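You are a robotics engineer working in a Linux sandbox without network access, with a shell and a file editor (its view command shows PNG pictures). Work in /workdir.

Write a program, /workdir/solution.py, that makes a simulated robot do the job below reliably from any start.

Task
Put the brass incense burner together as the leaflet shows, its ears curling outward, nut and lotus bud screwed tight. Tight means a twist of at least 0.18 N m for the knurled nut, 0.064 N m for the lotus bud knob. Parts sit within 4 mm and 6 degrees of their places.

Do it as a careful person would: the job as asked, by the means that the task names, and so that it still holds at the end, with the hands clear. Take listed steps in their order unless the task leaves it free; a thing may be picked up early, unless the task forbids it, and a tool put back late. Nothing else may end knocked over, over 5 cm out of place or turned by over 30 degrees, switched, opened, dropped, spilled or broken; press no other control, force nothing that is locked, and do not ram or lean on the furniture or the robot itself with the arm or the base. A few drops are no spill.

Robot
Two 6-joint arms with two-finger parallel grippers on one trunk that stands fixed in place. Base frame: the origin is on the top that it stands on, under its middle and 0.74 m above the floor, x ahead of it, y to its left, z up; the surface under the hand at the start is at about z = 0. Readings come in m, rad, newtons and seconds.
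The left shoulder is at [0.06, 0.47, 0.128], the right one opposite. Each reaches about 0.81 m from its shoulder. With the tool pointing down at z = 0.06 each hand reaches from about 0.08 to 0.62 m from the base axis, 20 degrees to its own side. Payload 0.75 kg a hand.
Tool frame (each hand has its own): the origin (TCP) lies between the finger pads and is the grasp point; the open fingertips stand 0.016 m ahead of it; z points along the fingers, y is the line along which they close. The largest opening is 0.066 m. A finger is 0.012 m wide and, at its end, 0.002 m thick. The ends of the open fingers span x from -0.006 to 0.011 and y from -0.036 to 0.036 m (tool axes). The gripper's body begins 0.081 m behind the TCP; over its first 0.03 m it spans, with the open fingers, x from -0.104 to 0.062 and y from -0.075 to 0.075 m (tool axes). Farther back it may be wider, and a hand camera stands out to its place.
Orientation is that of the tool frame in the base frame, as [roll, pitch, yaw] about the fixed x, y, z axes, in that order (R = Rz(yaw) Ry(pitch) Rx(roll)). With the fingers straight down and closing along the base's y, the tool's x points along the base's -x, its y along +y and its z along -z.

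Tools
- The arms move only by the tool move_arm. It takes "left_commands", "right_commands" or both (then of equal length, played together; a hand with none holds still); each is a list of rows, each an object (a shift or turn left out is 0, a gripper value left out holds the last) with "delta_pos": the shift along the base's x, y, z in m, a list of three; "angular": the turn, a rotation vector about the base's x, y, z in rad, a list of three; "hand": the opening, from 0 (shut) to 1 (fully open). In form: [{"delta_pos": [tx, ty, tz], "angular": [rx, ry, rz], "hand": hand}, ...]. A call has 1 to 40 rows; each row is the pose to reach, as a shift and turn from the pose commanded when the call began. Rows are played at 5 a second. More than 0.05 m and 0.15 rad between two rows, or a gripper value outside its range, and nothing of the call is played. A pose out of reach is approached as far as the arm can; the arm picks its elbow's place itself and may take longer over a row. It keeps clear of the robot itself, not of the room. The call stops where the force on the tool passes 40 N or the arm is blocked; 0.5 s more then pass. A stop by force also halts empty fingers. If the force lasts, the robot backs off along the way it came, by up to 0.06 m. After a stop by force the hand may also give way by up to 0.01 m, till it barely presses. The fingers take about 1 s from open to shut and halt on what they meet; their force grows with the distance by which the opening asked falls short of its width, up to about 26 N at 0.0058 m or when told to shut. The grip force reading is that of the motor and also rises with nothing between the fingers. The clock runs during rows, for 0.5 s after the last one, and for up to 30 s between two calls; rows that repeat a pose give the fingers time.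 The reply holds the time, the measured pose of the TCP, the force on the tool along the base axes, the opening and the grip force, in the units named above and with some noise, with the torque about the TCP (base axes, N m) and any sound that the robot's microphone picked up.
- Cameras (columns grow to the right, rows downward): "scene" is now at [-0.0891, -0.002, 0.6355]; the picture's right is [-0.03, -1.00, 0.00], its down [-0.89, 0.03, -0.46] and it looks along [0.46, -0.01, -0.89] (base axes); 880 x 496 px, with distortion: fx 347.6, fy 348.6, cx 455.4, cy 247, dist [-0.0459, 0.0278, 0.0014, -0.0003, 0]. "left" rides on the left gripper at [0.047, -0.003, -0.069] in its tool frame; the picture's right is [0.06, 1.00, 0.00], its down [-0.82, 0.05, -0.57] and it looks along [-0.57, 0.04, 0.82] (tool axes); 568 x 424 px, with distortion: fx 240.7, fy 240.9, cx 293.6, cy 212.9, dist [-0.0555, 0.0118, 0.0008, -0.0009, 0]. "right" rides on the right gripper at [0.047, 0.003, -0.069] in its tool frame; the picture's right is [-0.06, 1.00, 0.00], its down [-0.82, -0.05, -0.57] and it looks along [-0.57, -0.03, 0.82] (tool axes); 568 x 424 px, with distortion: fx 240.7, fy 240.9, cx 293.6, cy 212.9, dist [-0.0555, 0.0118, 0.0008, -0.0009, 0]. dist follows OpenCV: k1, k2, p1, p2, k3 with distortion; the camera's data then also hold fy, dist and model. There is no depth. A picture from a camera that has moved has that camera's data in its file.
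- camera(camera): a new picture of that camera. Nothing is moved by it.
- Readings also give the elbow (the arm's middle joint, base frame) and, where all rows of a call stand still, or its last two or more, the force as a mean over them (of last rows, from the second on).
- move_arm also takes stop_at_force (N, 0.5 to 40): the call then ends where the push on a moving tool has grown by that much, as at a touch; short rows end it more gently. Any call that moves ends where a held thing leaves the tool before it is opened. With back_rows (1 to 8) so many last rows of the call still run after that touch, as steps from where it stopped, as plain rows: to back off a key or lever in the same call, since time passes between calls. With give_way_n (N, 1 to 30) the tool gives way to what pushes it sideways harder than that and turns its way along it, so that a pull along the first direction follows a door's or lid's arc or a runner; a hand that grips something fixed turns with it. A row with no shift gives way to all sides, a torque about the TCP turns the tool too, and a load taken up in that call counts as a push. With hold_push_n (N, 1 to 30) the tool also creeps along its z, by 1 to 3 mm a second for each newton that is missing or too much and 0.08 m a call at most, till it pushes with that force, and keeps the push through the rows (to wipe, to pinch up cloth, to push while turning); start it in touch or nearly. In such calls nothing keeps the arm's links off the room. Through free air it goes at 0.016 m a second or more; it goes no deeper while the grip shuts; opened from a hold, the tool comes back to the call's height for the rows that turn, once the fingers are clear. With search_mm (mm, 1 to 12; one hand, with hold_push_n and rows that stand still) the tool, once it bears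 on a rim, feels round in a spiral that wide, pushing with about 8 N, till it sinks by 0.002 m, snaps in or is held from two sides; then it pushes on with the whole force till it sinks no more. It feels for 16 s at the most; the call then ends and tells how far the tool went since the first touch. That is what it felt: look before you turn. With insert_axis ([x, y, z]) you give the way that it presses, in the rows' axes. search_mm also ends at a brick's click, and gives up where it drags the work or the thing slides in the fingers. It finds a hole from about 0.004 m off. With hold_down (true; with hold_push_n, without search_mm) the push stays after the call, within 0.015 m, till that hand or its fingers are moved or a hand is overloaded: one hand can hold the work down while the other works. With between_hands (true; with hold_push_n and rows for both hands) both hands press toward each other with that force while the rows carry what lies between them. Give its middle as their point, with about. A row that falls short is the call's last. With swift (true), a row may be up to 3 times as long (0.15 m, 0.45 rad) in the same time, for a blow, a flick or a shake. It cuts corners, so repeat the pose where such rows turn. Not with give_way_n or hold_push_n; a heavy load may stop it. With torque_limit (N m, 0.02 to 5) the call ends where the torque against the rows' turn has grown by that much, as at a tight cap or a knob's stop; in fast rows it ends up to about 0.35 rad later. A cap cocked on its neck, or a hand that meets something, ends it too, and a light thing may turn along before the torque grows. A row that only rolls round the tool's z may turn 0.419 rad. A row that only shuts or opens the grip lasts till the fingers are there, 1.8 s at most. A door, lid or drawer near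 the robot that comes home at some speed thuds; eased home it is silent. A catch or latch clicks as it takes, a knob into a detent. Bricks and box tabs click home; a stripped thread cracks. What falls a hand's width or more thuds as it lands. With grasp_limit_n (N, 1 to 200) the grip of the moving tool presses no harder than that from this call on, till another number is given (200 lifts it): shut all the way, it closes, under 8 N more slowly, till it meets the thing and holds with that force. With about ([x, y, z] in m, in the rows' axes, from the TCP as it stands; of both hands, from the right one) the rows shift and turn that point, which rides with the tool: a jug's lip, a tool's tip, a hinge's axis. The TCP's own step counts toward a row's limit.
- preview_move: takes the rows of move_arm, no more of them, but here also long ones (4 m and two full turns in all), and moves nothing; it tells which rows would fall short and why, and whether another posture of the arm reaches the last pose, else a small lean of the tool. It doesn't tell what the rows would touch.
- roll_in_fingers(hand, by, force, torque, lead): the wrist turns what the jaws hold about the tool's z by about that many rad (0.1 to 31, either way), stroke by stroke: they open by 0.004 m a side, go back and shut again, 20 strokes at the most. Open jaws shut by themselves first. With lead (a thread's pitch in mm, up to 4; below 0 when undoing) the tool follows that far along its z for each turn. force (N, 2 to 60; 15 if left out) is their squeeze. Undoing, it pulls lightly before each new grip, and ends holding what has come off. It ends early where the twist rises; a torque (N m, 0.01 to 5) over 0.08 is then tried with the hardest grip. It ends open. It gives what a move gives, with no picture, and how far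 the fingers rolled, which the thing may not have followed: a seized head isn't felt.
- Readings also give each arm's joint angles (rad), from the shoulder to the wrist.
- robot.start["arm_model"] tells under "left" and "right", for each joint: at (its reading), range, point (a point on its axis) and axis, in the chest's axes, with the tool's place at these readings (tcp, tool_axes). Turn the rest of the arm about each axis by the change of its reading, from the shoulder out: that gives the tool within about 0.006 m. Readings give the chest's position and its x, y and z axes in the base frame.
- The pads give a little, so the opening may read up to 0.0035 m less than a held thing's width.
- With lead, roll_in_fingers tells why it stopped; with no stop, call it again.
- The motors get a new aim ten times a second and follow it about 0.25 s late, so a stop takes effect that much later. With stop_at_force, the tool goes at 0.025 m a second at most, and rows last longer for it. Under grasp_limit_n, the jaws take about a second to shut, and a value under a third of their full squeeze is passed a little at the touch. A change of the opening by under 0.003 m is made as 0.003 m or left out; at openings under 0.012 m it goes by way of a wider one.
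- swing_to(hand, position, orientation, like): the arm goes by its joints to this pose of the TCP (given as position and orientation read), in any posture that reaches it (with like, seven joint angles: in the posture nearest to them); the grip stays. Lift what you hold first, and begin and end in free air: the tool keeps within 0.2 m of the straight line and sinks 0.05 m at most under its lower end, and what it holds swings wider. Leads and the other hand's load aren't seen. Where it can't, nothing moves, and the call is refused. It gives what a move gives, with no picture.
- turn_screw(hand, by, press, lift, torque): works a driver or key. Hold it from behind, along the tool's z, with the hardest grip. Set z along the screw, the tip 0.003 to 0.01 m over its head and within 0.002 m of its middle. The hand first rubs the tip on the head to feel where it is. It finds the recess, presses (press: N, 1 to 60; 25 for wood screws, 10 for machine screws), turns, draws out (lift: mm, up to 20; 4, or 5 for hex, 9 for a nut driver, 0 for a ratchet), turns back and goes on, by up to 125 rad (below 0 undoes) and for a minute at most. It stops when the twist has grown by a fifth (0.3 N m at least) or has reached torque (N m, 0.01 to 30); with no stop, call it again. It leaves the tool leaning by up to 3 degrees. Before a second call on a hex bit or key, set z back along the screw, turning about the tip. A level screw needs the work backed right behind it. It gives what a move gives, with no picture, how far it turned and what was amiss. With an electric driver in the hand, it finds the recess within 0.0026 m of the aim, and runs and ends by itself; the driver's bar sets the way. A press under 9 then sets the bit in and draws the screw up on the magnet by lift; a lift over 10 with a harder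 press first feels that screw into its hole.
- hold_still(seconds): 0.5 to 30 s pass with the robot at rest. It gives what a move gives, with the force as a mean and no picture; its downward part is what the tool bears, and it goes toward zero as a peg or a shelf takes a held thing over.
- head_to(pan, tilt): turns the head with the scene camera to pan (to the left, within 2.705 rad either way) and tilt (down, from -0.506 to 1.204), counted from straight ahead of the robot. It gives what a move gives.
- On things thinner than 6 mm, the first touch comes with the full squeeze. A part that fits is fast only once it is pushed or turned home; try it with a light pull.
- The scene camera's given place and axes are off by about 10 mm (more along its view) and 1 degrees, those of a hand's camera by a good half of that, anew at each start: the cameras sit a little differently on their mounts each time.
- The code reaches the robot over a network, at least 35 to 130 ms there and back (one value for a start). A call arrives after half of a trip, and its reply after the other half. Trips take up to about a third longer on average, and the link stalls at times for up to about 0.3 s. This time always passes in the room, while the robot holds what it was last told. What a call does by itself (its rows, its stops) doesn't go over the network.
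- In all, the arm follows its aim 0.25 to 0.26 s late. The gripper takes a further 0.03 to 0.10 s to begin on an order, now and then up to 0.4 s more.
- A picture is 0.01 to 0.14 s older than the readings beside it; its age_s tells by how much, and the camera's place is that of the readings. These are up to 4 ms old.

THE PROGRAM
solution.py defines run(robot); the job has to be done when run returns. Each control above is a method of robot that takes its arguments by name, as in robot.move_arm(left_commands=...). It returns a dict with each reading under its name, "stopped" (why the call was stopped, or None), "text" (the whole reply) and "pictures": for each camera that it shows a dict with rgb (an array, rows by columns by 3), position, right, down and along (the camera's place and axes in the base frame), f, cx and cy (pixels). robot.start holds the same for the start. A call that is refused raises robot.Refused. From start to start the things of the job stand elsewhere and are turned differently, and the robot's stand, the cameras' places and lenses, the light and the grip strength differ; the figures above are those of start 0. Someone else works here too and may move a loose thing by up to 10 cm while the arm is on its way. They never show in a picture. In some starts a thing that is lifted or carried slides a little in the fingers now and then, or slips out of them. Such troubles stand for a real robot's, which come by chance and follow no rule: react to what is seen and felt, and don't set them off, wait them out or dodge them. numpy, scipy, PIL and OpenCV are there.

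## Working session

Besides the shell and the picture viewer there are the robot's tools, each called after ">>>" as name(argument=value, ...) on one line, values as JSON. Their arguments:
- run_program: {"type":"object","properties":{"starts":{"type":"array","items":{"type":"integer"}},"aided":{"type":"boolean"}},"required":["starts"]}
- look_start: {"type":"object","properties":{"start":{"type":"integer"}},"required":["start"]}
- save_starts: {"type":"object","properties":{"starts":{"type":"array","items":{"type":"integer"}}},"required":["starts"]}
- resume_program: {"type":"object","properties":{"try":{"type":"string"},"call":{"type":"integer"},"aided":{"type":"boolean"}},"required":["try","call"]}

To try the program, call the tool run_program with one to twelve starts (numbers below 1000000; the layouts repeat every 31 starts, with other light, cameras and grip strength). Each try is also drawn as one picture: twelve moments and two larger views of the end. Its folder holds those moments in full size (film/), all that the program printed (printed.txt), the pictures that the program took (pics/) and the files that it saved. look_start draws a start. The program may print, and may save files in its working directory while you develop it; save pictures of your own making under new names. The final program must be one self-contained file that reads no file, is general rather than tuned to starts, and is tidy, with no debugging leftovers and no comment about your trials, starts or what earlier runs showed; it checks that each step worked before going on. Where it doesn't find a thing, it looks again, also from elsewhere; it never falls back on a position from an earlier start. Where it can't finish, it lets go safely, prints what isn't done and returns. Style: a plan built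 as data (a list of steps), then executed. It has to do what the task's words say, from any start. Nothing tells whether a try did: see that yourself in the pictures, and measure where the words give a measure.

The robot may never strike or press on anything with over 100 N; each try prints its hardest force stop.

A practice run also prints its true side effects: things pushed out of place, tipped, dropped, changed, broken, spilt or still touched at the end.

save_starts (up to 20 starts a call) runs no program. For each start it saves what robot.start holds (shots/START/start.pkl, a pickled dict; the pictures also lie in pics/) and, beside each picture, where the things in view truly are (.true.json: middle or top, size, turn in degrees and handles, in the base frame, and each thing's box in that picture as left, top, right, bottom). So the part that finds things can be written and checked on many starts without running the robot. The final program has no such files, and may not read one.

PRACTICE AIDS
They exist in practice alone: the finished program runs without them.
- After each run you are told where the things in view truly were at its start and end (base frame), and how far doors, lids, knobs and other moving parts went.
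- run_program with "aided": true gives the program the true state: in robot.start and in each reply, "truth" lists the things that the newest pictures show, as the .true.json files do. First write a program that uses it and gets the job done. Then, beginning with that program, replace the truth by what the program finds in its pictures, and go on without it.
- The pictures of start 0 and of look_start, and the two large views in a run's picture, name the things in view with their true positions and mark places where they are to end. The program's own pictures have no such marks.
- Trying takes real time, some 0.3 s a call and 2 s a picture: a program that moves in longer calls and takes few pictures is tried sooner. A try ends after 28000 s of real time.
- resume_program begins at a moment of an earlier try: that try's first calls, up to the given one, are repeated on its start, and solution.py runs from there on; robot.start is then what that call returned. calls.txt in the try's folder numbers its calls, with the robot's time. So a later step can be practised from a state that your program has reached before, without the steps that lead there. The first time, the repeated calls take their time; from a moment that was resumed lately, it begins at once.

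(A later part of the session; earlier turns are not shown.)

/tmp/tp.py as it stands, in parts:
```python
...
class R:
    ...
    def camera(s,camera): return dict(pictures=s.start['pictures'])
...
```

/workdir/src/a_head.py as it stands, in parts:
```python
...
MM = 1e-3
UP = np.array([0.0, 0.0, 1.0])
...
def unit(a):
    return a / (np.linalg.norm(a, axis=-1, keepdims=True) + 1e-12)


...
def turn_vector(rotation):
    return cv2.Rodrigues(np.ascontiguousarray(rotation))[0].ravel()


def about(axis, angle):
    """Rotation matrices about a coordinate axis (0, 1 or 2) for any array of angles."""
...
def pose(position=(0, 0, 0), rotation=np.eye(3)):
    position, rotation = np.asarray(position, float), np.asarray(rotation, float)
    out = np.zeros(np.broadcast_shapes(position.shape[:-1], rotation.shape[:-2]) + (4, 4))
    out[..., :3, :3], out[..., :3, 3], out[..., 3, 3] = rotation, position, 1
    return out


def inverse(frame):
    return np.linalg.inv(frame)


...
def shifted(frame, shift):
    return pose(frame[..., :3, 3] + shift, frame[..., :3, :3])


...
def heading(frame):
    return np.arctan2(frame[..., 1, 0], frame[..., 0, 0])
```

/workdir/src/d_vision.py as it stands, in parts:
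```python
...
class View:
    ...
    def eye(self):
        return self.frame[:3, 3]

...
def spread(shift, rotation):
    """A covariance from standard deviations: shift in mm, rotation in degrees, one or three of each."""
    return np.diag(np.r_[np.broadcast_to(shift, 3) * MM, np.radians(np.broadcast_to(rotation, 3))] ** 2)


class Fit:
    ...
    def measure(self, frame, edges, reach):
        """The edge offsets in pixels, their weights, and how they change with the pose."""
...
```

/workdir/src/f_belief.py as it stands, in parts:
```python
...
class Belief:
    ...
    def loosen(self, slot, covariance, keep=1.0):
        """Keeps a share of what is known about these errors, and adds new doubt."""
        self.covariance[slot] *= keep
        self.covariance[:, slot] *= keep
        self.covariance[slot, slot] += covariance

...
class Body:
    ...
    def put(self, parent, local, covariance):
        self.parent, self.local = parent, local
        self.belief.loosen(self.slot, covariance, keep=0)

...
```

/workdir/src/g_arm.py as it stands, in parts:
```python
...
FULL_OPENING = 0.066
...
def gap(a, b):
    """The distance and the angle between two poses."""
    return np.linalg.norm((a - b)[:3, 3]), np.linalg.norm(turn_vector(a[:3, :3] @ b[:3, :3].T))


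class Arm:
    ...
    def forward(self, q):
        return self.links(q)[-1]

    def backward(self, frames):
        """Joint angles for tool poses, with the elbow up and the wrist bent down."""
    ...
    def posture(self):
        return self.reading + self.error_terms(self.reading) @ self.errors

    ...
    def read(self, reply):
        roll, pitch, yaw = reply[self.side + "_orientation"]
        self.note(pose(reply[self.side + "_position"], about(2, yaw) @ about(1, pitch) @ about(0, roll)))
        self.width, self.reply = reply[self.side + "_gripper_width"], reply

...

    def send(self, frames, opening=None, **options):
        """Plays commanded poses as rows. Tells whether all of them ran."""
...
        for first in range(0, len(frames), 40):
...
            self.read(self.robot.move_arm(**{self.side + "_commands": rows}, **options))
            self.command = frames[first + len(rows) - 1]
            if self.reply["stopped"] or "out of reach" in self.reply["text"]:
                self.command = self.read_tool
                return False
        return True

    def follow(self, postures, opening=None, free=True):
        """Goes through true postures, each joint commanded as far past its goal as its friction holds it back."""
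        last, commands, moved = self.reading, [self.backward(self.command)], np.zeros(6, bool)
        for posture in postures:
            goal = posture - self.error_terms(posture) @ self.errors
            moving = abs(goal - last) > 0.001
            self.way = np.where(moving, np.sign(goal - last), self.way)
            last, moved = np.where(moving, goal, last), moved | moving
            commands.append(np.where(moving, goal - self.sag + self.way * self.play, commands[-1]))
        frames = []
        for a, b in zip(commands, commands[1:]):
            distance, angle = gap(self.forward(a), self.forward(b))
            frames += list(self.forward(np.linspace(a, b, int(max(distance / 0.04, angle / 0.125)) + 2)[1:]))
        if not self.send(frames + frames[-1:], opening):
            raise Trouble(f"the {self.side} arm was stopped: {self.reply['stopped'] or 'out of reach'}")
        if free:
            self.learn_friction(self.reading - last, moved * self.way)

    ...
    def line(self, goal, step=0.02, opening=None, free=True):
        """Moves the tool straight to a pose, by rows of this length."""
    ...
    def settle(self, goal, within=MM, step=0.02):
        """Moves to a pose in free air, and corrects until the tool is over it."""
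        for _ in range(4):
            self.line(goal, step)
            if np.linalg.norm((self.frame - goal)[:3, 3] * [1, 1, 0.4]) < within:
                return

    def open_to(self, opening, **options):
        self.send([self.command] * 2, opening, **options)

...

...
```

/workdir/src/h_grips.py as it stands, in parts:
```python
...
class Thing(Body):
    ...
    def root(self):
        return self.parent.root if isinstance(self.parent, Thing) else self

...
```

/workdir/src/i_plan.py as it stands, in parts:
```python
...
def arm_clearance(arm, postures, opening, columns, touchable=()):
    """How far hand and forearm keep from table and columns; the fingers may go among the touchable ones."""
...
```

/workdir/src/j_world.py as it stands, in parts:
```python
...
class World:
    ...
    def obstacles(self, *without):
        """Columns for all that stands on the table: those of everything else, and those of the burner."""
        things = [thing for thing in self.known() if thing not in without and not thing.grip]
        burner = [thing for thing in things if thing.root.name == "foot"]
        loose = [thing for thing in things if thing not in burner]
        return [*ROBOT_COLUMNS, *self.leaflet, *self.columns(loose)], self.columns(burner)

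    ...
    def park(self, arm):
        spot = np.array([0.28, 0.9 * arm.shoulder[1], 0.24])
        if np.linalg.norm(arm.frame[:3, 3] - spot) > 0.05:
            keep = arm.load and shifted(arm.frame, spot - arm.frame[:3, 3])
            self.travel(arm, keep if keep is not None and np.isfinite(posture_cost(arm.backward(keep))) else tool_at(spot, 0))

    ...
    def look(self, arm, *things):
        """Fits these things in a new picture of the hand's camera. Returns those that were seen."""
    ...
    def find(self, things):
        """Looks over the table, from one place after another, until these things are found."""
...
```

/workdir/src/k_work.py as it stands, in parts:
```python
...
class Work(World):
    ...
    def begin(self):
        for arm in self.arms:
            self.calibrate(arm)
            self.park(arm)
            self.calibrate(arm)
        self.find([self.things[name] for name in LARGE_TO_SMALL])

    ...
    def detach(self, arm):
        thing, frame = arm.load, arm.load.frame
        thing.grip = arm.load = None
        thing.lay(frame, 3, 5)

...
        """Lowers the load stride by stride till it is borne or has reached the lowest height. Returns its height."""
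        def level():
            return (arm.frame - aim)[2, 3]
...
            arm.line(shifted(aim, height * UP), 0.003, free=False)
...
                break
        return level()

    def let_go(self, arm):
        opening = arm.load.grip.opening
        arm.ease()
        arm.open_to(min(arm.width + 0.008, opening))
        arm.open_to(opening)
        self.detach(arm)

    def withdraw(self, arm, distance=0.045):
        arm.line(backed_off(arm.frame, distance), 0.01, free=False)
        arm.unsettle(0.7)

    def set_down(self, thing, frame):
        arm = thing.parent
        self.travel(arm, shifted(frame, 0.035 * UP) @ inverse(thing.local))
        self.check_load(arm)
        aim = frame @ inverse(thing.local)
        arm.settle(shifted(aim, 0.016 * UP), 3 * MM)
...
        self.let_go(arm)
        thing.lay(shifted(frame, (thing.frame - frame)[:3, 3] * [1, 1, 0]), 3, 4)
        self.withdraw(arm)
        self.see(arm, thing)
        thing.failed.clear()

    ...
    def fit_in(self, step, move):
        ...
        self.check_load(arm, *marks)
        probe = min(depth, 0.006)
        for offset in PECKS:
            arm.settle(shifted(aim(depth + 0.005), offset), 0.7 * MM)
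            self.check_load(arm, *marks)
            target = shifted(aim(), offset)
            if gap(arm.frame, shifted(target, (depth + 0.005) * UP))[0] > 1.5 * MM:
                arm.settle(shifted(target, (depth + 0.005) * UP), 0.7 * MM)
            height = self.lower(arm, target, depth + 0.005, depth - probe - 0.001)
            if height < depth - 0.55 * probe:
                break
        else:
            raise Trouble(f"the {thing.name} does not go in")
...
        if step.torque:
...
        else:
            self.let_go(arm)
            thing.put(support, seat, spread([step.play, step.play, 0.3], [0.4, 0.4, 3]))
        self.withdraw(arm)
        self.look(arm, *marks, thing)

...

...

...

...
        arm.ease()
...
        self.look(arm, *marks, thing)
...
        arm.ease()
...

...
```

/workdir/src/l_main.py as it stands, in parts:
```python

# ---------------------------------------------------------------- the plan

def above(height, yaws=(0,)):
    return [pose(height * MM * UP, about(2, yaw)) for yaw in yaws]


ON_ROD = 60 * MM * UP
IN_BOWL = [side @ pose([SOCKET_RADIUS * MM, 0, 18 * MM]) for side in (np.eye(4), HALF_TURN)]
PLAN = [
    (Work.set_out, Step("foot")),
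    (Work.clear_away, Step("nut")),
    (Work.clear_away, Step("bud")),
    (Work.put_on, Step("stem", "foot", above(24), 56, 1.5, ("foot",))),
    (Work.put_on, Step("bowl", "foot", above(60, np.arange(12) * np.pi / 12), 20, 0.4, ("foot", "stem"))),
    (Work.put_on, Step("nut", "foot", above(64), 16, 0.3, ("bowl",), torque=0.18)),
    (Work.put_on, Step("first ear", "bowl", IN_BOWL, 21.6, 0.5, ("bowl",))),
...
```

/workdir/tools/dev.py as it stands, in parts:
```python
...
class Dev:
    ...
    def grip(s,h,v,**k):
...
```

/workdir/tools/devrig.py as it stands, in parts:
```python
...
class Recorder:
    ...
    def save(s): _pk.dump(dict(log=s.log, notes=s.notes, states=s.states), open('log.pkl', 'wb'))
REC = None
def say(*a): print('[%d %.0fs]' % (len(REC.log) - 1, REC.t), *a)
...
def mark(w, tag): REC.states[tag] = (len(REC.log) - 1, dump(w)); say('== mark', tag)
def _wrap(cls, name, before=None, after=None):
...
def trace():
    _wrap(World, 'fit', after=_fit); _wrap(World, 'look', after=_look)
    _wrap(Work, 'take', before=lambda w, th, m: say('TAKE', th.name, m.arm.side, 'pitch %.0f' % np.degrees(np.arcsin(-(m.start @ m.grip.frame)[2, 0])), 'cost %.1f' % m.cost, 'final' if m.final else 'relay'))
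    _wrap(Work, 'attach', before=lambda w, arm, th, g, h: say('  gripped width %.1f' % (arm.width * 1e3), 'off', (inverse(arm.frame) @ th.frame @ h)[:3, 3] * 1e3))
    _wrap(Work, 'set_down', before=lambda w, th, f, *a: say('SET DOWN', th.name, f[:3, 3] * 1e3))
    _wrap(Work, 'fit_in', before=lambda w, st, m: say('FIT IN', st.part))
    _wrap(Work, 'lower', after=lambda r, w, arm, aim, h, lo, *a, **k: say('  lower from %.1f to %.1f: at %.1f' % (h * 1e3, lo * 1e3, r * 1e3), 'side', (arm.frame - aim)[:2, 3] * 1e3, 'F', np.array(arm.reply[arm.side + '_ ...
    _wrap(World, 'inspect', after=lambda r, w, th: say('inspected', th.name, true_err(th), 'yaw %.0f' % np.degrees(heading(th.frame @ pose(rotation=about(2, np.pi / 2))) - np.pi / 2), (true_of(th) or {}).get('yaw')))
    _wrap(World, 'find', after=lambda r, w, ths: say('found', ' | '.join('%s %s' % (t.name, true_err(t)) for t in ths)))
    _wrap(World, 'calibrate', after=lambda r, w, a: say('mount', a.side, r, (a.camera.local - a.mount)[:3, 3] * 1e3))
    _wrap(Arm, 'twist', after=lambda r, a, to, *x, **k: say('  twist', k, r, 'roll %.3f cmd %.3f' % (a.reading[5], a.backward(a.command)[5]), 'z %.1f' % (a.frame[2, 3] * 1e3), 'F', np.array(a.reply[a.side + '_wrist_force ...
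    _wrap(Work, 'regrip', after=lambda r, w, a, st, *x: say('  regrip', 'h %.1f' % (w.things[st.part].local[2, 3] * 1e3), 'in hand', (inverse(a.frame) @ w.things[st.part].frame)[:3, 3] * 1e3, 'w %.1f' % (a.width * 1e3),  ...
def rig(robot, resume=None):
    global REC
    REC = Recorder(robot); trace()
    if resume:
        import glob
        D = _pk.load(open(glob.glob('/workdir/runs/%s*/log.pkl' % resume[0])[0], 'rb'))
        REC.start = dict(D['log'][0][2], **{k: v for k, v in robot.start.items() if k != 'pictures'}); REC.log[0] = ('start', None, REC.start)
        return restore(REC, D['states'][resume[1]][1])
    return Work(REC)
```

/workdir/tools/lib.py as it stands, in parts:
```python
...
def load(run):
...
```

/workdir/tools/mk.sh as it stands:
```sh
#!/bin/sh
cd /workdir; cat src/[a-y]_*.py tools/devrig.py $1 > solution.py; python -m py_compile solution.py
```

```bash
cd /workdir; head -30 runs/014*/printed.txt | cut -c1-200
```

```text
[1 196s]  pos [177.7 -35.3  98.4] roll 0.196 cmd 0.189 F [-2.7 -5.7  5.4] Tz -0.04 w 25.0 g 26.1
[2 199s] turned pos [177.9 -40.2  96.9] roll 2.671 cmd 2.700 F [-1.5 -4.2 17.1] Tz -0.13 w 25.0 g 26.8
[3 199s] {'nut': ([0.181, -0.046, 0.09], -154.0, 0), 'bowl': ([0.181, -0.047, 0.088], 29.0, 0), 'foot': ([0.181, -0.046, 0.04], 111.0, 0)}
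[6 204s] back pos [177.5 -35.7  88.1] roll -2.700 cmd -2.700 F [1.8 7.5 1.1] Tz -0.00 w 35.0 g 0.0
[7 206s] shut pos [178.  -35.8  87.9] roll -2.701 cmd -2.700 F [ 2.3 10.9  4.2] Tz 0.01 w 23.2 g 12.4
[9 210s] turned pos [176.4 -35.6  86.8] roll 2.670 cmd 2.700 F [1.4 7.2 3.1] Tz 0.01 w 23.2 g 12.5
[10 210s] {'nut': ([0.181, -0.046, 0.089], -101.0, 0), 'bowl': ([0.181, -0.047, 0.088], 29.0, 0), 'foot': ([0.181, -0.046, 0.04], 111.0, 0)}
[13 215s] back pos [177.2 -35.5  84.1] roll -2.689 cmd -2.700 F [ 1.   6.1 -2.6] Tz -0.03 w 35.2 g 0.0
[14 216s] shut pos [178.1 -35.9  84.3] roll -2.704 cmd -2.700 F [ 1.9 10.4  0.1] Tz 0.00 w 22.5 g 12.5
[16 220s] turned pos [176.9 -36.4  83.2] roll 2.670 cmd 2.700 F [ 2.2 11.7  3.5] Tz -0.06 w 22.5 g 13.4
[17 220s] {'nut': ([0.181, -0.047, 0.088], -48.0, 0), 'bowl': ([0.181, -0.047, 0.088], 28.0, 0), 'foot': ([0.181, -0.047, 0.04], 110.0, 0)}
[20 226s] back pos [177.1 -35.7  80.8] roll -2.695 cmd -2.700 F [ 1.  11.3 -1.2] Tz -0.03 w 34.5 g 0.0
[21 227s] shut pos [178.5 -36.6  80.4] roll -2.704 cmd -2.700 F [ 3.7 13.   0.2] Tz -0.01 w 22.0 g 12.2
[23 231s] turned pos [177.9 -37.8  80.2] roll 2.678 cmd 2.700 F [1.7 7.6 2.5] Tz -0.02 w 22.0 g 12.2
[24 231s] {'nut': ([0.182, -0.049, 0.087], 3.0, 0), 'bowl': ([0.182, -0.048, 0.088], 33.0, 0), 'foot': ([0.182, -0.049, 0.04], 109.0, 0)}
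[27 237s] back pos [178.3 -36.   79.7] roll -2.690 cmd -2.700 F [ 2.5 10.4 -0.3] Tz 0.03 w 34.5 g 0.0
[28 238s] shut pos [180.2 -36.9  80. ] roll -2.701 cmd -2.700 F [ 2.1  0.5 -0.8] Tz -0.04 w 21.7 g 12.3
[30 242s] turned pos [177.6 -36.2  79.1] roll 2.673 cmd 2.700 F [ 4.4 15.4  1.4] Tz -0.04 w 21.7 g 13.0
[31 242s] {'nut': ([0.182, -0.049, 0.086], 58.0, 0), 'bowl': ([0.183, -0.048, 0.088], 152.0, 0), 'foot': ([0.183, -0.049, 0.04], 108.0, 0)}
[34 248s] back pos [177.3 -36.1  79.3] roll -2.695 cmd -2.700 F [ 4.  12.9 -0.7] Tz -0.03 w 34.5 g 0.0
[35 249s] shut pos [180.1 -37.3  79.5] roll -2.702 cmd -2.700 F [ 3.8  8.2 -1.1] Tz -0.00 w 22.0 g 12.2
[37 255s] turned pos [177.5 -36.6  78.6] roll 2.671 cmd 2.700 F [ 3.1  9.5 -1. ] Tz -0.05 w 22.0 g 13.5
[38 255s] {'nut': ([0.183, -0.048, 0.085], 117.0, 0), 'bowl': ([0.183, -0.048, 0.088], -69.0, 0), 'foot': ([0.183, -0.048, 0.04], 108.0, 0)}
[41 260s] back pos [177.4 -35.2  78.9] roll -2.688 cmd -2.700 F [ 3.  10.8  1.1] Tz 0.02 w 34.5 g 0.1
[42 262s] shut pos [180.9 -36.5  78.4] roll -2.700 cmd -2.700 F [ 4.6 10.5 -0.4] Tz 0.04 w 22.2 g 12.3
[44 266s] turned pos [177.8 -36.3  77.8] roll 2.670 cmd 2.700 F [ 3.2 13.   3.3] Tz -0.08 w 22.0 g 12.6
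[45 266s] {'nut': ([0.183, -0.049, 0.084], 176.0, 0), 'bowl': ([0.183, -0.048, 0.088], 138.0, 0), 'foot': ([0.183, -0.049, 0.04], 108.0, 0)}
[48 272s] back pos [178.6 -36.   78.8] roll -2.700 cmd -2.700 F [ 2.8 13.   2.7] Tz 0.06 w 34.5 g 0.1
[49 274s] shut pos [180.6 -37.   78.3] roll -2.703 cmd -2.700 F [ 3.4 10.  -0.4] Tz -0.00 w 22.2 g 12.2
[51 278s] !! move_arm stopped in row 5 (right hand): the torque grew by the amount asked; the commanded pose is now the measured one []
```

```bash
cd /workdir
python - <<'E'
p='/workdir/src/g_arm.py'; s=open(p).read()
a=s.index("    def send("); b=s.index("    def follow(")
s=s[:a]+'''    def send(self, frames, opening=None, **options):
        """Plays commanded poses as rows. Tells whether all of them ran."""
        hand = {} if opening is None else {"hand": float(np.clip(opening / FULL_OPENING, 0, 1))}
        for first in range(0, len(frames), 40):
            rows, vector = [], np.zeros(3)
            for frame in frames[first:first + 40]:
                short = turn_vector(frame[:3, :3] @ self.command[:3, :3].T)
                vector = min(short, short - 2 * np.pi * unit(short), key=lambda other: np.linalg.norm(other - vector))
                rows.append({"delta_pos": (frame - self.command)[:3, 3].tolist(), "angular": vector.tolist(), **hand})
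            self.read(self.robot.move_arm(**{self.side + "_commands": rows}, **options))
            self.command = frames[first + len(rows) - 1]
            if self.reply["stopped"] or "out of reach" in self.reply["text"]:
                self.command = self.read_tool
                return False
        return True

'''+s[b:]
s+='''
    def ease(self, opening=None):
        """Takes back whatever push the command still holds, so that the arm stays put when it lets go."""
        self.send([self.forward(self.reading - self.sag)] * 2, opening)

    def twist(self, to, step=0.4, pitch=0.0, **options):
        """Rolls the wrist to an angle, advancing as on a thread. Tells whether it got there."""
        by = to - self.backward(self.command)[5]
        angles = np.linspace(0, by, int(abs(by) / step) + 2)[1:]
        return self.send(self.command @ pose(np.outer(angles * pitch / (2 * np.pi), UP), about(2, angles)), **options)
'''
open(p,'w').write(s)
p='/workdir/src/k_work.py'; s=open(p).read()
a=s.index("    def lower("); b=s.index("    def withdraw(")
s=s[:a]+'''    def lower(self, arm, aim, height, lowest):
        """Lowers the load stride by stride till it is borne or has reached the lowest height. Returns its height."""
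        def level():
            return (arm.frame - aim)[2, 3]
        while height > lowest + 0.1 * MM:
            height = max(height - np.clip(height - 0.005, 0.003, 0.007), lowest)
            arm.line(shifted(aim, height * UP), 0.003, free=False)
            if level() > height + 3 * MM:
                break
        return level()

    def let_go(self, arm):
        opening = arm.load.grip.opening
        arm.ease()
        arm.open_to(min(arm.width + 0.008, opening))
        arm.open_to(opening)
        self.detach(arm)

'''+s[b:]
s=s.replace("self.lower(arm, aim, 0.016, -0.016, 0.004)","self.lower(arm, aim, 0.016, -0.016)").replace("depth - probe - 0.001, 0.007)","depth - probe - 0.001)").replace("        frame = levelled(frame)\n","")
a=s.index("        height = self.lower(arm, target, height, -0.006)")
s=s[:a]+'''        height = self.lower(arm, target, height, -0.008)
        held = inverse(thing.local)
        if step.torque:
            self.screw(arm, step, seat, held, height)
        else:
            self.let_go(arm)
            thing.put(support, seat, spread([step.play, step.play, 0.3], [0.4, 0.4, 3]))
        self.withdraw(arm)
        self.look(arm, *marks, thing)

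    # ------------------------------------------------------------ screwing

    def sweep(self, arm):
        """The wrist angles between which the hand can turn freely where it is."""
        angles = np.arange(-2.7, 2.71, 0.15)
        postures = arm.posture + np.outer(angles - arm.posture[5], np.eye(6)[5])
        blocked = angles[arm_clearance(arm, postures, 0.04, *self.obstacles()) < 0.008]
        return (max(blocked[blocked < arm.posture[5] - 0.15] + 0.15, default=-2.7),
                min(blocked[blocked > arm.posture[5] + 0.15] - 0.15, default=2.7))

    def bear_down(self, arm, distance):
        arm.line(shifted(arm.frame, -distance * UP), free=False)

    def regrip(self, arm, step, held, angle, squeeze):
        """Lets go of a part on its thread, turns the hand back, looks, and takes the part again."""
        thing, marks = self.things[step.part], [self.things[name] for name in step.marks]
        arm.ease()
        arm.open_to(0.038)
        arm.twist(angle)
        self.belief.loosen(thing.root.slot, spread([1, 1, 0], [0, 0, 5]))
        self.belief.loosen(thing.slot, spread([0, 0, 0.7], 0))
        self.look(arm, *marks, thing)
        tool = thing.frame @ held
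        tool = tool @ pose(rotation=about(2, heading(inverse(tool) @ arm.frame)))
        if gap(arm.frame, tool)[0] > 1.2 * MM:
            arm.settle(tool, 1.2 * MM)
        arm.ease()
        arm.open_to(0, grasp_limit_n=squeeze)

    def screw(self, arm, step, seat, held, height):
        thing, support = self.things[step.part], self.things[step.support]
        self.detach(arm)
        thing.put(support, shifted(seat, height * UP), spread([0.2, 0.2, 1], [0.3, 0.3, 0]))
        low, high = self.sweep(arm)
        for _ in range(14):
            arm.ease()
            self.bear_down(arm, 0.002)
            start = arm.reading[5]
            turned_on = arm.twist(high, pitch=MM, torque_limit=0.1)
            thing.local = shifted(thing.local, -MM * UP * (arm.reading[5] - start) / (2 * np.pi))
            if not turned_on:
                break
            self.regrip(arm, step, held, low, 14)
        self.tighten(arm, step, held, low)

    def tighten(self, arm, step, held, low):
        for _ in range(2):
            self.regrip(arm, step, held, max(low, -0.5), 200)
            self.bear_down(arm, 0.005)
            arm.twist(arm.reading[5] + 0.8, 0.025, torque_limit=1.4 * step.torque)
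        arm.ease()
        arm.open_to(0.04)
'''
open(p,'w').write(s)
p='/workdir/src/l_main.py'; s=open(p).read()
s=s.replace("ON_ROD = 58","ON_ROD = 60").replace('above(22), 58','above(24), 56').replace("above(58, np.arange(12) * np.pi / 12), 22","above(60, np.arange(12) * np.pi / 12), 20").replace("above(61), 19","above(64), 16")
open(p,'w').write(s)
p='/workdir/tools/devrig.py'; s=open(p).read()
s=s.replace("def rig(","""    _wrap(Arm, 'twist', after=lambda r, a, to, *x, **k: say('  twist', k, r, 'roll %.3f cmd %.3f' % (a.reading[5], a.backward(a.command)[5]), 'z %.1f' % (a.frame[2, 3] * 1e3), 'F', np.array(a.reply[a.side + '_wrist_force']), 'Tz %.2f' % (a.read_tool[:3, 2] @ a.reply[a.side + '_wrist_torque']), 'w %.1f' % (a.width * 1e3)))
    _wrap(Work, 'regrip', after=lambda r, w, a, st, *x: say('  regrip', 'h %.1f' % (w.things[st.part].local[2, 3] * 1e3), 'in hand', (inverse(a.frame) @ w.things[st.part].frame)[:3, 3] * 1e3, 'w %.1f' % (a.width * 1e3), {n: (REC.truth[n]['centre'][2], REC.truth[n]['yaw']) for n in (st.part, *st.marks, 'foot') if n in REC.truth}))
def rig(""")
open(p,'w').write(s)
E
cat > /tmp/t3.py <<'E'
def run(robot):
    w=rig(robot)
    _wrap(Work,'fit_in',before=lambda w,st,m: mark(w,'in '+st.part))
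    _wrap(Work,'tighten',before=lambda w,a,st,*x: mark(w,'tighten '+st.part))
    try:
        w.begin()
        for act,step in PLAN:
            for attempt in range(3):
                try: mark(w,act.__name__+' '+step.part); getattr(w,act.__name__)(step); break
                except Lost as e:
                    say('LOST',e); 
                    for a in w.arms: a.line(shifted(a.frame,[0,0,.03]))
                    w.find([e.thing])
        for a in w.arms: w.park(a)
        REC.camera(camera='scene')
    except Exception: say(_tb.format_exc()[-600:])
    finally: REC.save()
E
tools/mk.sh /tmp/t3.py
```

```text
(no output)
```

>>> run_program(starts=[0], aided=true)

```text
start 0: the program ran to its end; ended at 576 s after 417 calls; force stops 0; side effects: none; picture: runs/015_start0/film.png
truly, at the start (base frame, m): burner foot middle [0.181, -0.047, 0.04], turned 111.0 degrees; burner stem middle [0.399, -0.427, 0.018], turned 64.0 degrees; burner bowl middle [0.182, 0.143, 0.028], turned -93.0 degrees; burner ear middle [0.187, 0.3, 0.05], turned -102.0 degrees; burner ear middle [0.204, 0.377, 0.05], turned 78.0 degrees; burner neck middle [0.337, -0.226, 0.014], turned -102.0 degrees; copper ash cup middle [0.282, -0.368, 0.018], turned 109.0 degrees; burner lid middle [0.456, 0.251, 0.037], turned 105.0 degrees; knurled nut middle [0.108, -0.239, 0.013], turned -2.0 degrees; lotus bud knob middle [0.424, 0.134, 0.013], turned -170.0 degrees; leaflet middle [0.58, -0.165, 0.133], turned -94.0 degrees; ear stand middle [0.195, 0.339, 0.014], turned -102.0 degrees
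truly, at the end (base frame, m): burner foot middle [0.181, -0.047, 0.04], turned 110.0 degrees; burner bowl middle [0.181, -0.047, 0.088], turned -164.0 degrees; burner ear middle [0.262, -0.025, 0.122], turned 16.0 degrees; burner ear middle [0.1, -0.069, 0.122], turned -164.0 degrees; burner neck middle [0.182, -0.045, 0.123], turned -66.0 degrees; burner lid middle [0.182, -0.045, 0.156], turned 40.0 degrees; lotus bud knob middle [0.424, 0.134, 0.013], turned -170.0 degrees; leaflet middle [0.58, -0.165, 0.133], turned -94.0 degrees; ear stand middle [0.196, 0.337, 0.014], turned -100.0 degrees
 [-2.9  2.4 -0.4] tilt 0
[393 546s]   gripped width 21.3 off [ 0.8 -0.2  0.5]
[395 547s]    fit l lid q 0.60 n 246 s 0 [ 0.6 -0.2 -0.3] [ 0.2 -0.3 -0. ]
[395 547s]        lid err [-2.1  2.3  1.7] tilt 1
[395 547s] == mark in lid
[395 547s] FIT IN lid
[397 552s]    fit l lid q 0.48 n 247 s 0 [-0.1  0.   0. ] [-0.  0. -0.]
[397 552s]    fit l neck q 0.70 n 85 s 2 [ 0.2  0.1 -2.6] [-0.3  0.5  0. ]
[397 552s]    fit l cup q 0.53 n 113 s 15 [0.6 1.2 1.6] [-0.9  0.3  0. ]
[397 552s]        lid err [-1.8  2.   3.4] tilt 0 | neck err [-2.2  1.2  0.2] tilt 0 | cup err [-2.4  1.7  1.1] tilt 0
[400 556s]    fit l lid q 0.54 n 247 s 0 [0.  0.  0.1] [-0.1 -0.2 -0. ]
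[400 556s]    fit l neck q 0.60 n 71 s 12 [ 1.5 -0.   0.3] [-2.2  0.8  0. ]
[400 556s]    fit l cup q 0.00 n 0 s 0 [0. 0. 0.] [0. 0. 0.]
[400 556s]        lid err [-2.3  1.7  3.3] tilt 1 | neck err [-2.2  1.1  0.1] tilt 0 | cup err [-2.4  1.7  1. ] tilt 0
[403 558s]    fit l lid q 0.55 n 247 s 0 [-0. -0. -0.] [ 0.  -0.  -0.7]
[403 558s]    fit l neck q 0.64 n 76 s 9 [0.4 0.3 0.3] [-1.5  1.   0. ]
[403 558s]    fit l cup q 0.00 n 0 s 0 [0. 0. 0.] [0. 0. 0.]
[403 558s]        lid err [-3.3  2.3  3.5] tilt 0 | neck err [-2.3  1.2  0. ] tilt 0 | cup err [-2.5  1.7  0.9] tilt 0
[409 565s]   lower from 36.5 to 24.5: at 25.4 side [0.9 0.3] F [  4.9 -19.9   2.8]
[410 566s]   lower from 25.4 to -8.0: at 25.3 side [ 0.5 -1.1] F [  3.9 -13.6   3.1]
[415 572s]    fit l neck q 0.75 n 73 s 1 [ 0.9 -0.1 -1.2] [0.4 0.  0. ]
[415 572s]    fit l cup q 0.00 n 0 s 0 [0. 0. 0.] [0. 0. 0.]
[415 572s]    fit l lid q 0.62 n 195 s 44 [-0.6  1.4  4. ] [ 0.  -0.3 -0. ]
[415 572s]        neck err [-2.2  1.2  0.1] tilt 0 | cup err [-1.5  2.7  0.9] tilt 0 | lid err [-2.8  2.7  2.3] tilt 0
[415 572s] == mark put_on bud
[417 576s] inspected bud err [-2.2  1.5  0.3] tilt 90 yaw -171 -170.0
[417 576s] TAKE bud left pitch -39 cost 7.8 relay
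[417 576s] ^^^^^^^^^^^^^^
  File "solution.py", line 1800, in g
    r = f(self, *a, **k)
  File "solution.py", line 1525, in take
    self.travel(arm, backed_off(thing.frame @ held), grip.opening)
    ~~~~~~~~~~~^^^^^^^^^^^^^^^^^^^^^^^^^^^^^^^^^^^^^^^^^^^^^^^^^^^
  File "solution.py", line 1249, in travel
    arm.follow(route(arm, goal, opening or arm.width, loose + burner), opening)
               ~~~~~^^^^^^^^^^^^^^^^^^^^^^^^^^^^^^^^^^^^^^^^^^^^^^^^^
  File "solution.py", line 1201, in route
    raise Trouble(f"the {arm.side} arm finds no way there")
<run_path>.Trouble: the left arm finds no way there
```

```bash
cd /workdir; cat > tools/log.sh <<'E'
#!/bin/sh
# log.sh run from to [grep -v pattern]
awk -v a=$2 -v b=$3 '/^\[[0-9]+ /{n=substr($1,2)+0} n>=a&&n<=b' /workdir/runs/$1*/printed.txt | grep -v "${4:-^$}" | sed 's/  */ /g; s/\[ /[/g' | cut -c1-190
E
chmod +x tools/log.sh; tools/log.sh 015 110 395 " fit \|  err\|       "
```

```text
[112 174s] gripped width 25.0 off [-0.7 0.8 -4.1]
[114 175s] == mark in nut
[114 175s] FIT IN nut
[125 188s] lower from 21.0 to 9.0: at 17.2 side [-0.7 0.3] F [0.5 3.1 4.2]
[130 193s] lower from 21.0 to 9.0: at 11.0 side [-0.1 1.1] F [0. 3.7 4.1]
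[131 195s] lower from 11.0 to -8.0: at 8.2 side [-0. 1.] F [-1. 3.4 5.7]
[134 200s] twist {'pitch': 0.001, 'torque_limit': 0.1} True roll 2.665 cmd 2.700 z 99.3 F [-0.4 3.1 13.2] Tz -0.08 w 25.0
[137 205s] twist {} True roll -2.694 cmd -2.700 z 98.0 F [2.2 11.3 -1. ] Tz -0.05 w 38.0
[141 210s] regrip h 71.1 in hand [-3.3 -0.2 28.8] w 25.5 {'nut': (0.091, -150.0), 'bowl': (0.088, -165.0), 'foot': (0.04, 111.0)}
[144 216s] twist {'pitch': 0.001, 'torque_limit': 0.1} True roll 2.673 cmd 2.700 z 97.3 F [0. 6.9 12.2] Tz -0.01 w 25.3
[147 221s] twist {} True roll -2.691 cmd -2.700 z 99.8 F [2.3 13. 0.5] Tz -0.00 w 38.2
[153 227s] regrip h 70.3 in hand [-0.5 -0.3 28.4] w 25.7 {'nut': (0.09, -41.0), 'bowl': (0.088, -165.0), 'foot': (0.04, 111.0)}
[156 233s] twist {'pitch': 0.001, 'torque_limit': 0.1} True roll 2.675 cmd 2.700 z 96.3 F [0.8 5.4 10.5] Tz -0.00 w 25.7
[159 238s] twist {} True roll -2.693 cmd -2.700 z 96.1 F [0.4 5.1 -0.6] Tz -0.06 w 37.7
[165 244s] regrip h 69.1 in hand [0.1 -0.6 30.9] w 25.5 {'nut': (0.089, 13.0), 'bowl': (0.088, -165.0), 'foot': (0.04, 111.0)}
[168 250s] twist {'pitch': 0.001, 'torque_limit': 0.1} True roll 2.672 cmd 2.700 z 95.8 F [2.7 8.8 13.6] Tz -0.06 w 25.5
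[171 255s] twist {} True roll -2.698 cmd -2.700 z 95.9 F [1.8 10. 3.1] Tz -0.01 w 38.2
[175 260s] regrip h 68.2 in hand [0.1 -0.3 28.1] w 25.5 {'nut': (0.088, 63.0), 'bowl': (0.088, -165.0), 'foot': (0.04, 111.0)}
[178 265s] twist {'pitch': 0.001, 'torque_limit': 0.1} True roll 2.669 cmd 2.700 z 90.9 F [3.8 10.1 10.7] Tz -0.06 w 23.5
[181 271s] twist {} True roll -2.690 cmd -2.700 z 91.7 F [0.5 7.3 1.2] Tz -0.01 w 37.7
[185 275s] regrip h 67.1 in hand [-1.2 -0.4 28.7] w 25.5 {'nut': (0.087, 121.0), 'bowl': (0.088, -165.0), 'foot': (0.04, 111.0)}
[188 280s] twist {'pitch': 0.001, 'torque_limit': 0.1} True roll 2.675 cmd 2.700 z 93.0 F [-0.2 2.9 12.2] Tz 0.02 w 25.3
[191 286s] twist {} True roll -2.693 cmd -2.700 z 92.9 F [0.9 9.8 1. ] Tz -0.01 w 38.2
[196 292s] regrip h 65.9 in hand [0.2 -0.6 28.9] w 25.7 {'nut': (0.086, 178.0), 'bowl': (0.088, -165.0), 'foot': (0.04, 111.0)}
[199 297s] twist {'pitch': 0.001, 'torque_limit': 0.1} True roll 2.678 cmd 2.700 z 91.2 F [-0.3 7.4 8.7] Tz -0.03 w 24.5
[202 303s] twist {} True roll -2.692 cmd -2.700 z 90.4 F [1.4 10.1 0.5] Tz -0.05 w 38.0
[206 307s] regrip h 64.8 in hand [-0.3 -0.6 29.5] w 25.7 {'nut': (0.085, -123.0), 'bowl': (0.088, -165.0), 'foot': (0.04, 111.0)}
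[209 312s] twist {'pitch': 0.001, 'torque_limit': 0.1} True roll 2.679 cmd 2.700 z 90.5 F [1.2 8.6 9.3] Tz -0.01 w 25.5
[212 318s] twist {} True roll -2.694 cmd -2.700 z 91.3 F [0.1 4.8 -0.4] Tz 0.04 w 38.5
[218 324s] regrip h 63.7 in hand [0.2 -0.7 29.3] w 25.7 {'nut': (0.084, -65.0), 'bowl': (0.088, -164.0), 'foot': (0.04, 111.0)}
[221 328s] !! move_arm stopped in row 4 (right hand): the torque grew by the amount asked; the commanded pose is now the measured one []
[221 328s] twist {'pitch': 0.001, 'torque_limit': 0.1} False roll -1.947 cmd -1.947 z 91.1 F [0.6 2.2 1.4] Tz 0.10 w 25.7
[221 328s] == mark tighten nut
[224 331s] twist {} True roll -0.508 cmd -0.500 z 102.5 F [-0.1 -7.7 -5.4] Tz -0.01 w 37.7
[230 337s] regrip h 63.1 in hand [-2. -0.6 31.4] w 25.0 {'nut': (0.083, -89.0), 'bowl': (0.088, -165.0), 'foot': (0.04, 110.0)}
[232 339s] !! move_arm stopped in row 4 (right hand): the torque grew by the amount asked; the commanded pose is now the measured one []
[232 339s] twist {'torque_limit': 0.252} False roll -0.473 cmd -0.473 z 94.4 F [-0.1 0.5 -0.1] Tz 0.19 w 25.0
[235 342s] twist {} True roll -0.510 cmd -0.500 z 94.2 F [1.6 8.7 -1. ] Tz -0.03 w 38.0
[239 346s] regrip h 63.1 in hand [1.6 -0.9 28. ] w 25.0 {'nut': (0.083, -89.0), 'bowl': (0.088, -165.0), 'foot': (0.04, 110.0)}
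[241 349s] !! move_arm stopped in row 4 (right hand): the torque grew by the amount asked; the commanded pose is now the measured one []
[241 349s] twist {'torque_limit': 0.252} False roll -0.480 cmd -0.480 z 90.8 F [-0.7 -4.6 0.6] Tz 0.16 w 25.0
[245 352s] == mark put_on first ear
[245 352s] TAKE first ear left pitch 15 cost 3.7 final
[256 369s] gripped width 7.3 off [1. -0. -2.3]
[258 371s] == mark in first ear
[258 371s] FIT IN first ear
[272 393s] lower from 26.6 to 14.6: at 10.1 side [1.6 0.4] F [3.2 -5.3 4.1]
[275 396s] lower from 10.1 to -8.0: at 3.5 side [1.9 0. ] F [4.5 -5.7 17.3]
[280 401s] == mark put_on second ear
[280 401s] TAKE second ear left pitch 0 cost 4.4 final
[292 416s] gripped width 7.3 off [-0.8 1.3 0.7]
[294 418s] == mark in second ear
[294 418s] FIT IN second ear
[303 431s] lower from 26.6 to 14.6: at 9.0 side [0.1 0.1] F [8.4 -21.7 4.2]
[306 435s] lower from 9.0 to -8.0: at 3.1 side [-0.3 0.4] F [5.9 -15.7 9.4]
[311 441s] == mark put_on neck
[311 441s] TAKE neck right pitch 0 cost 0.0 final
[322 459s] gripped width 57.5 off [-1. 0.6 0.6]
[324 461s] == mark in neck
[324 461s] FIT IN neck
[337 478s] lower from 11.4 to -0.6: at -0.2 side [-0.3 0.7] F [1.5 6.2 12.1]
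[339 480s] lower from -0.2 to -8.0: at -0.2 side [-0.1 0.9] F [1.5 5.8 19. ]
[344 485s] == mark put_on cup
[344 485s] TAKE cup right pitch 0 cost 0.0 final
[353 496s] gripped width 53.5 off [-0.7 -0.7 0.7]
[355 498s] == mark in cup
[355 498s] FIT IN cup
[371 518s] lower from 27.0 to 15.0: at 15.1 side [0.1 0.3] F [2.1 4.1 5.5]
[376 524s] lower from 15.1 to -8.0: at 1.7 side [0.2 0.4] F [0.1 5.6 18.2]
[381 529s] == mark put_on lid
[381 529s] TAKE lid left pitch 15 cost 0.2 final
[393 546s] gripped width 21.3 off [0.8 -0.2 0.5]
[395 547s] == mark in lid
[395 547s] FIT IN lid
```

View /workdir/runs/015_start0/film.png

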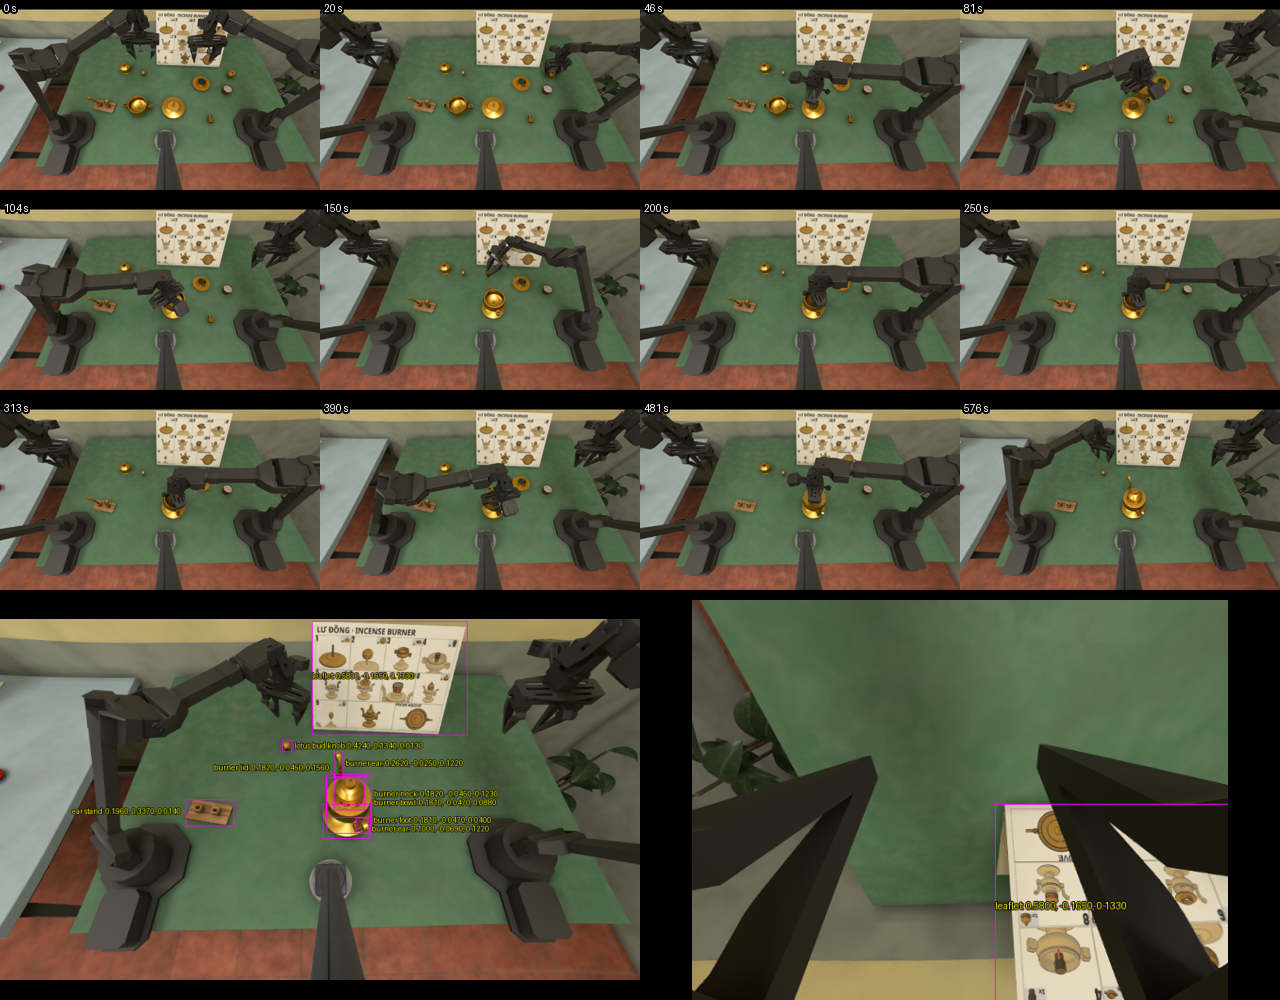

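```bash
cd /workdir; wc -l src/*.py
```

```text
   88 src/a_head.py
  137 src/b_shapes.py
   65 src/c_parts.py
  241 src/d_vision.py
  115 src/e_survey.py
   78 src/f_belief.py
  181 src/g_arm.py
  100 src/h_grips.py
  197 src/i_plan.py
  224 src/j_world.py
  297 src/k_work.py
   23 src/l_main.py
 1746 total
```

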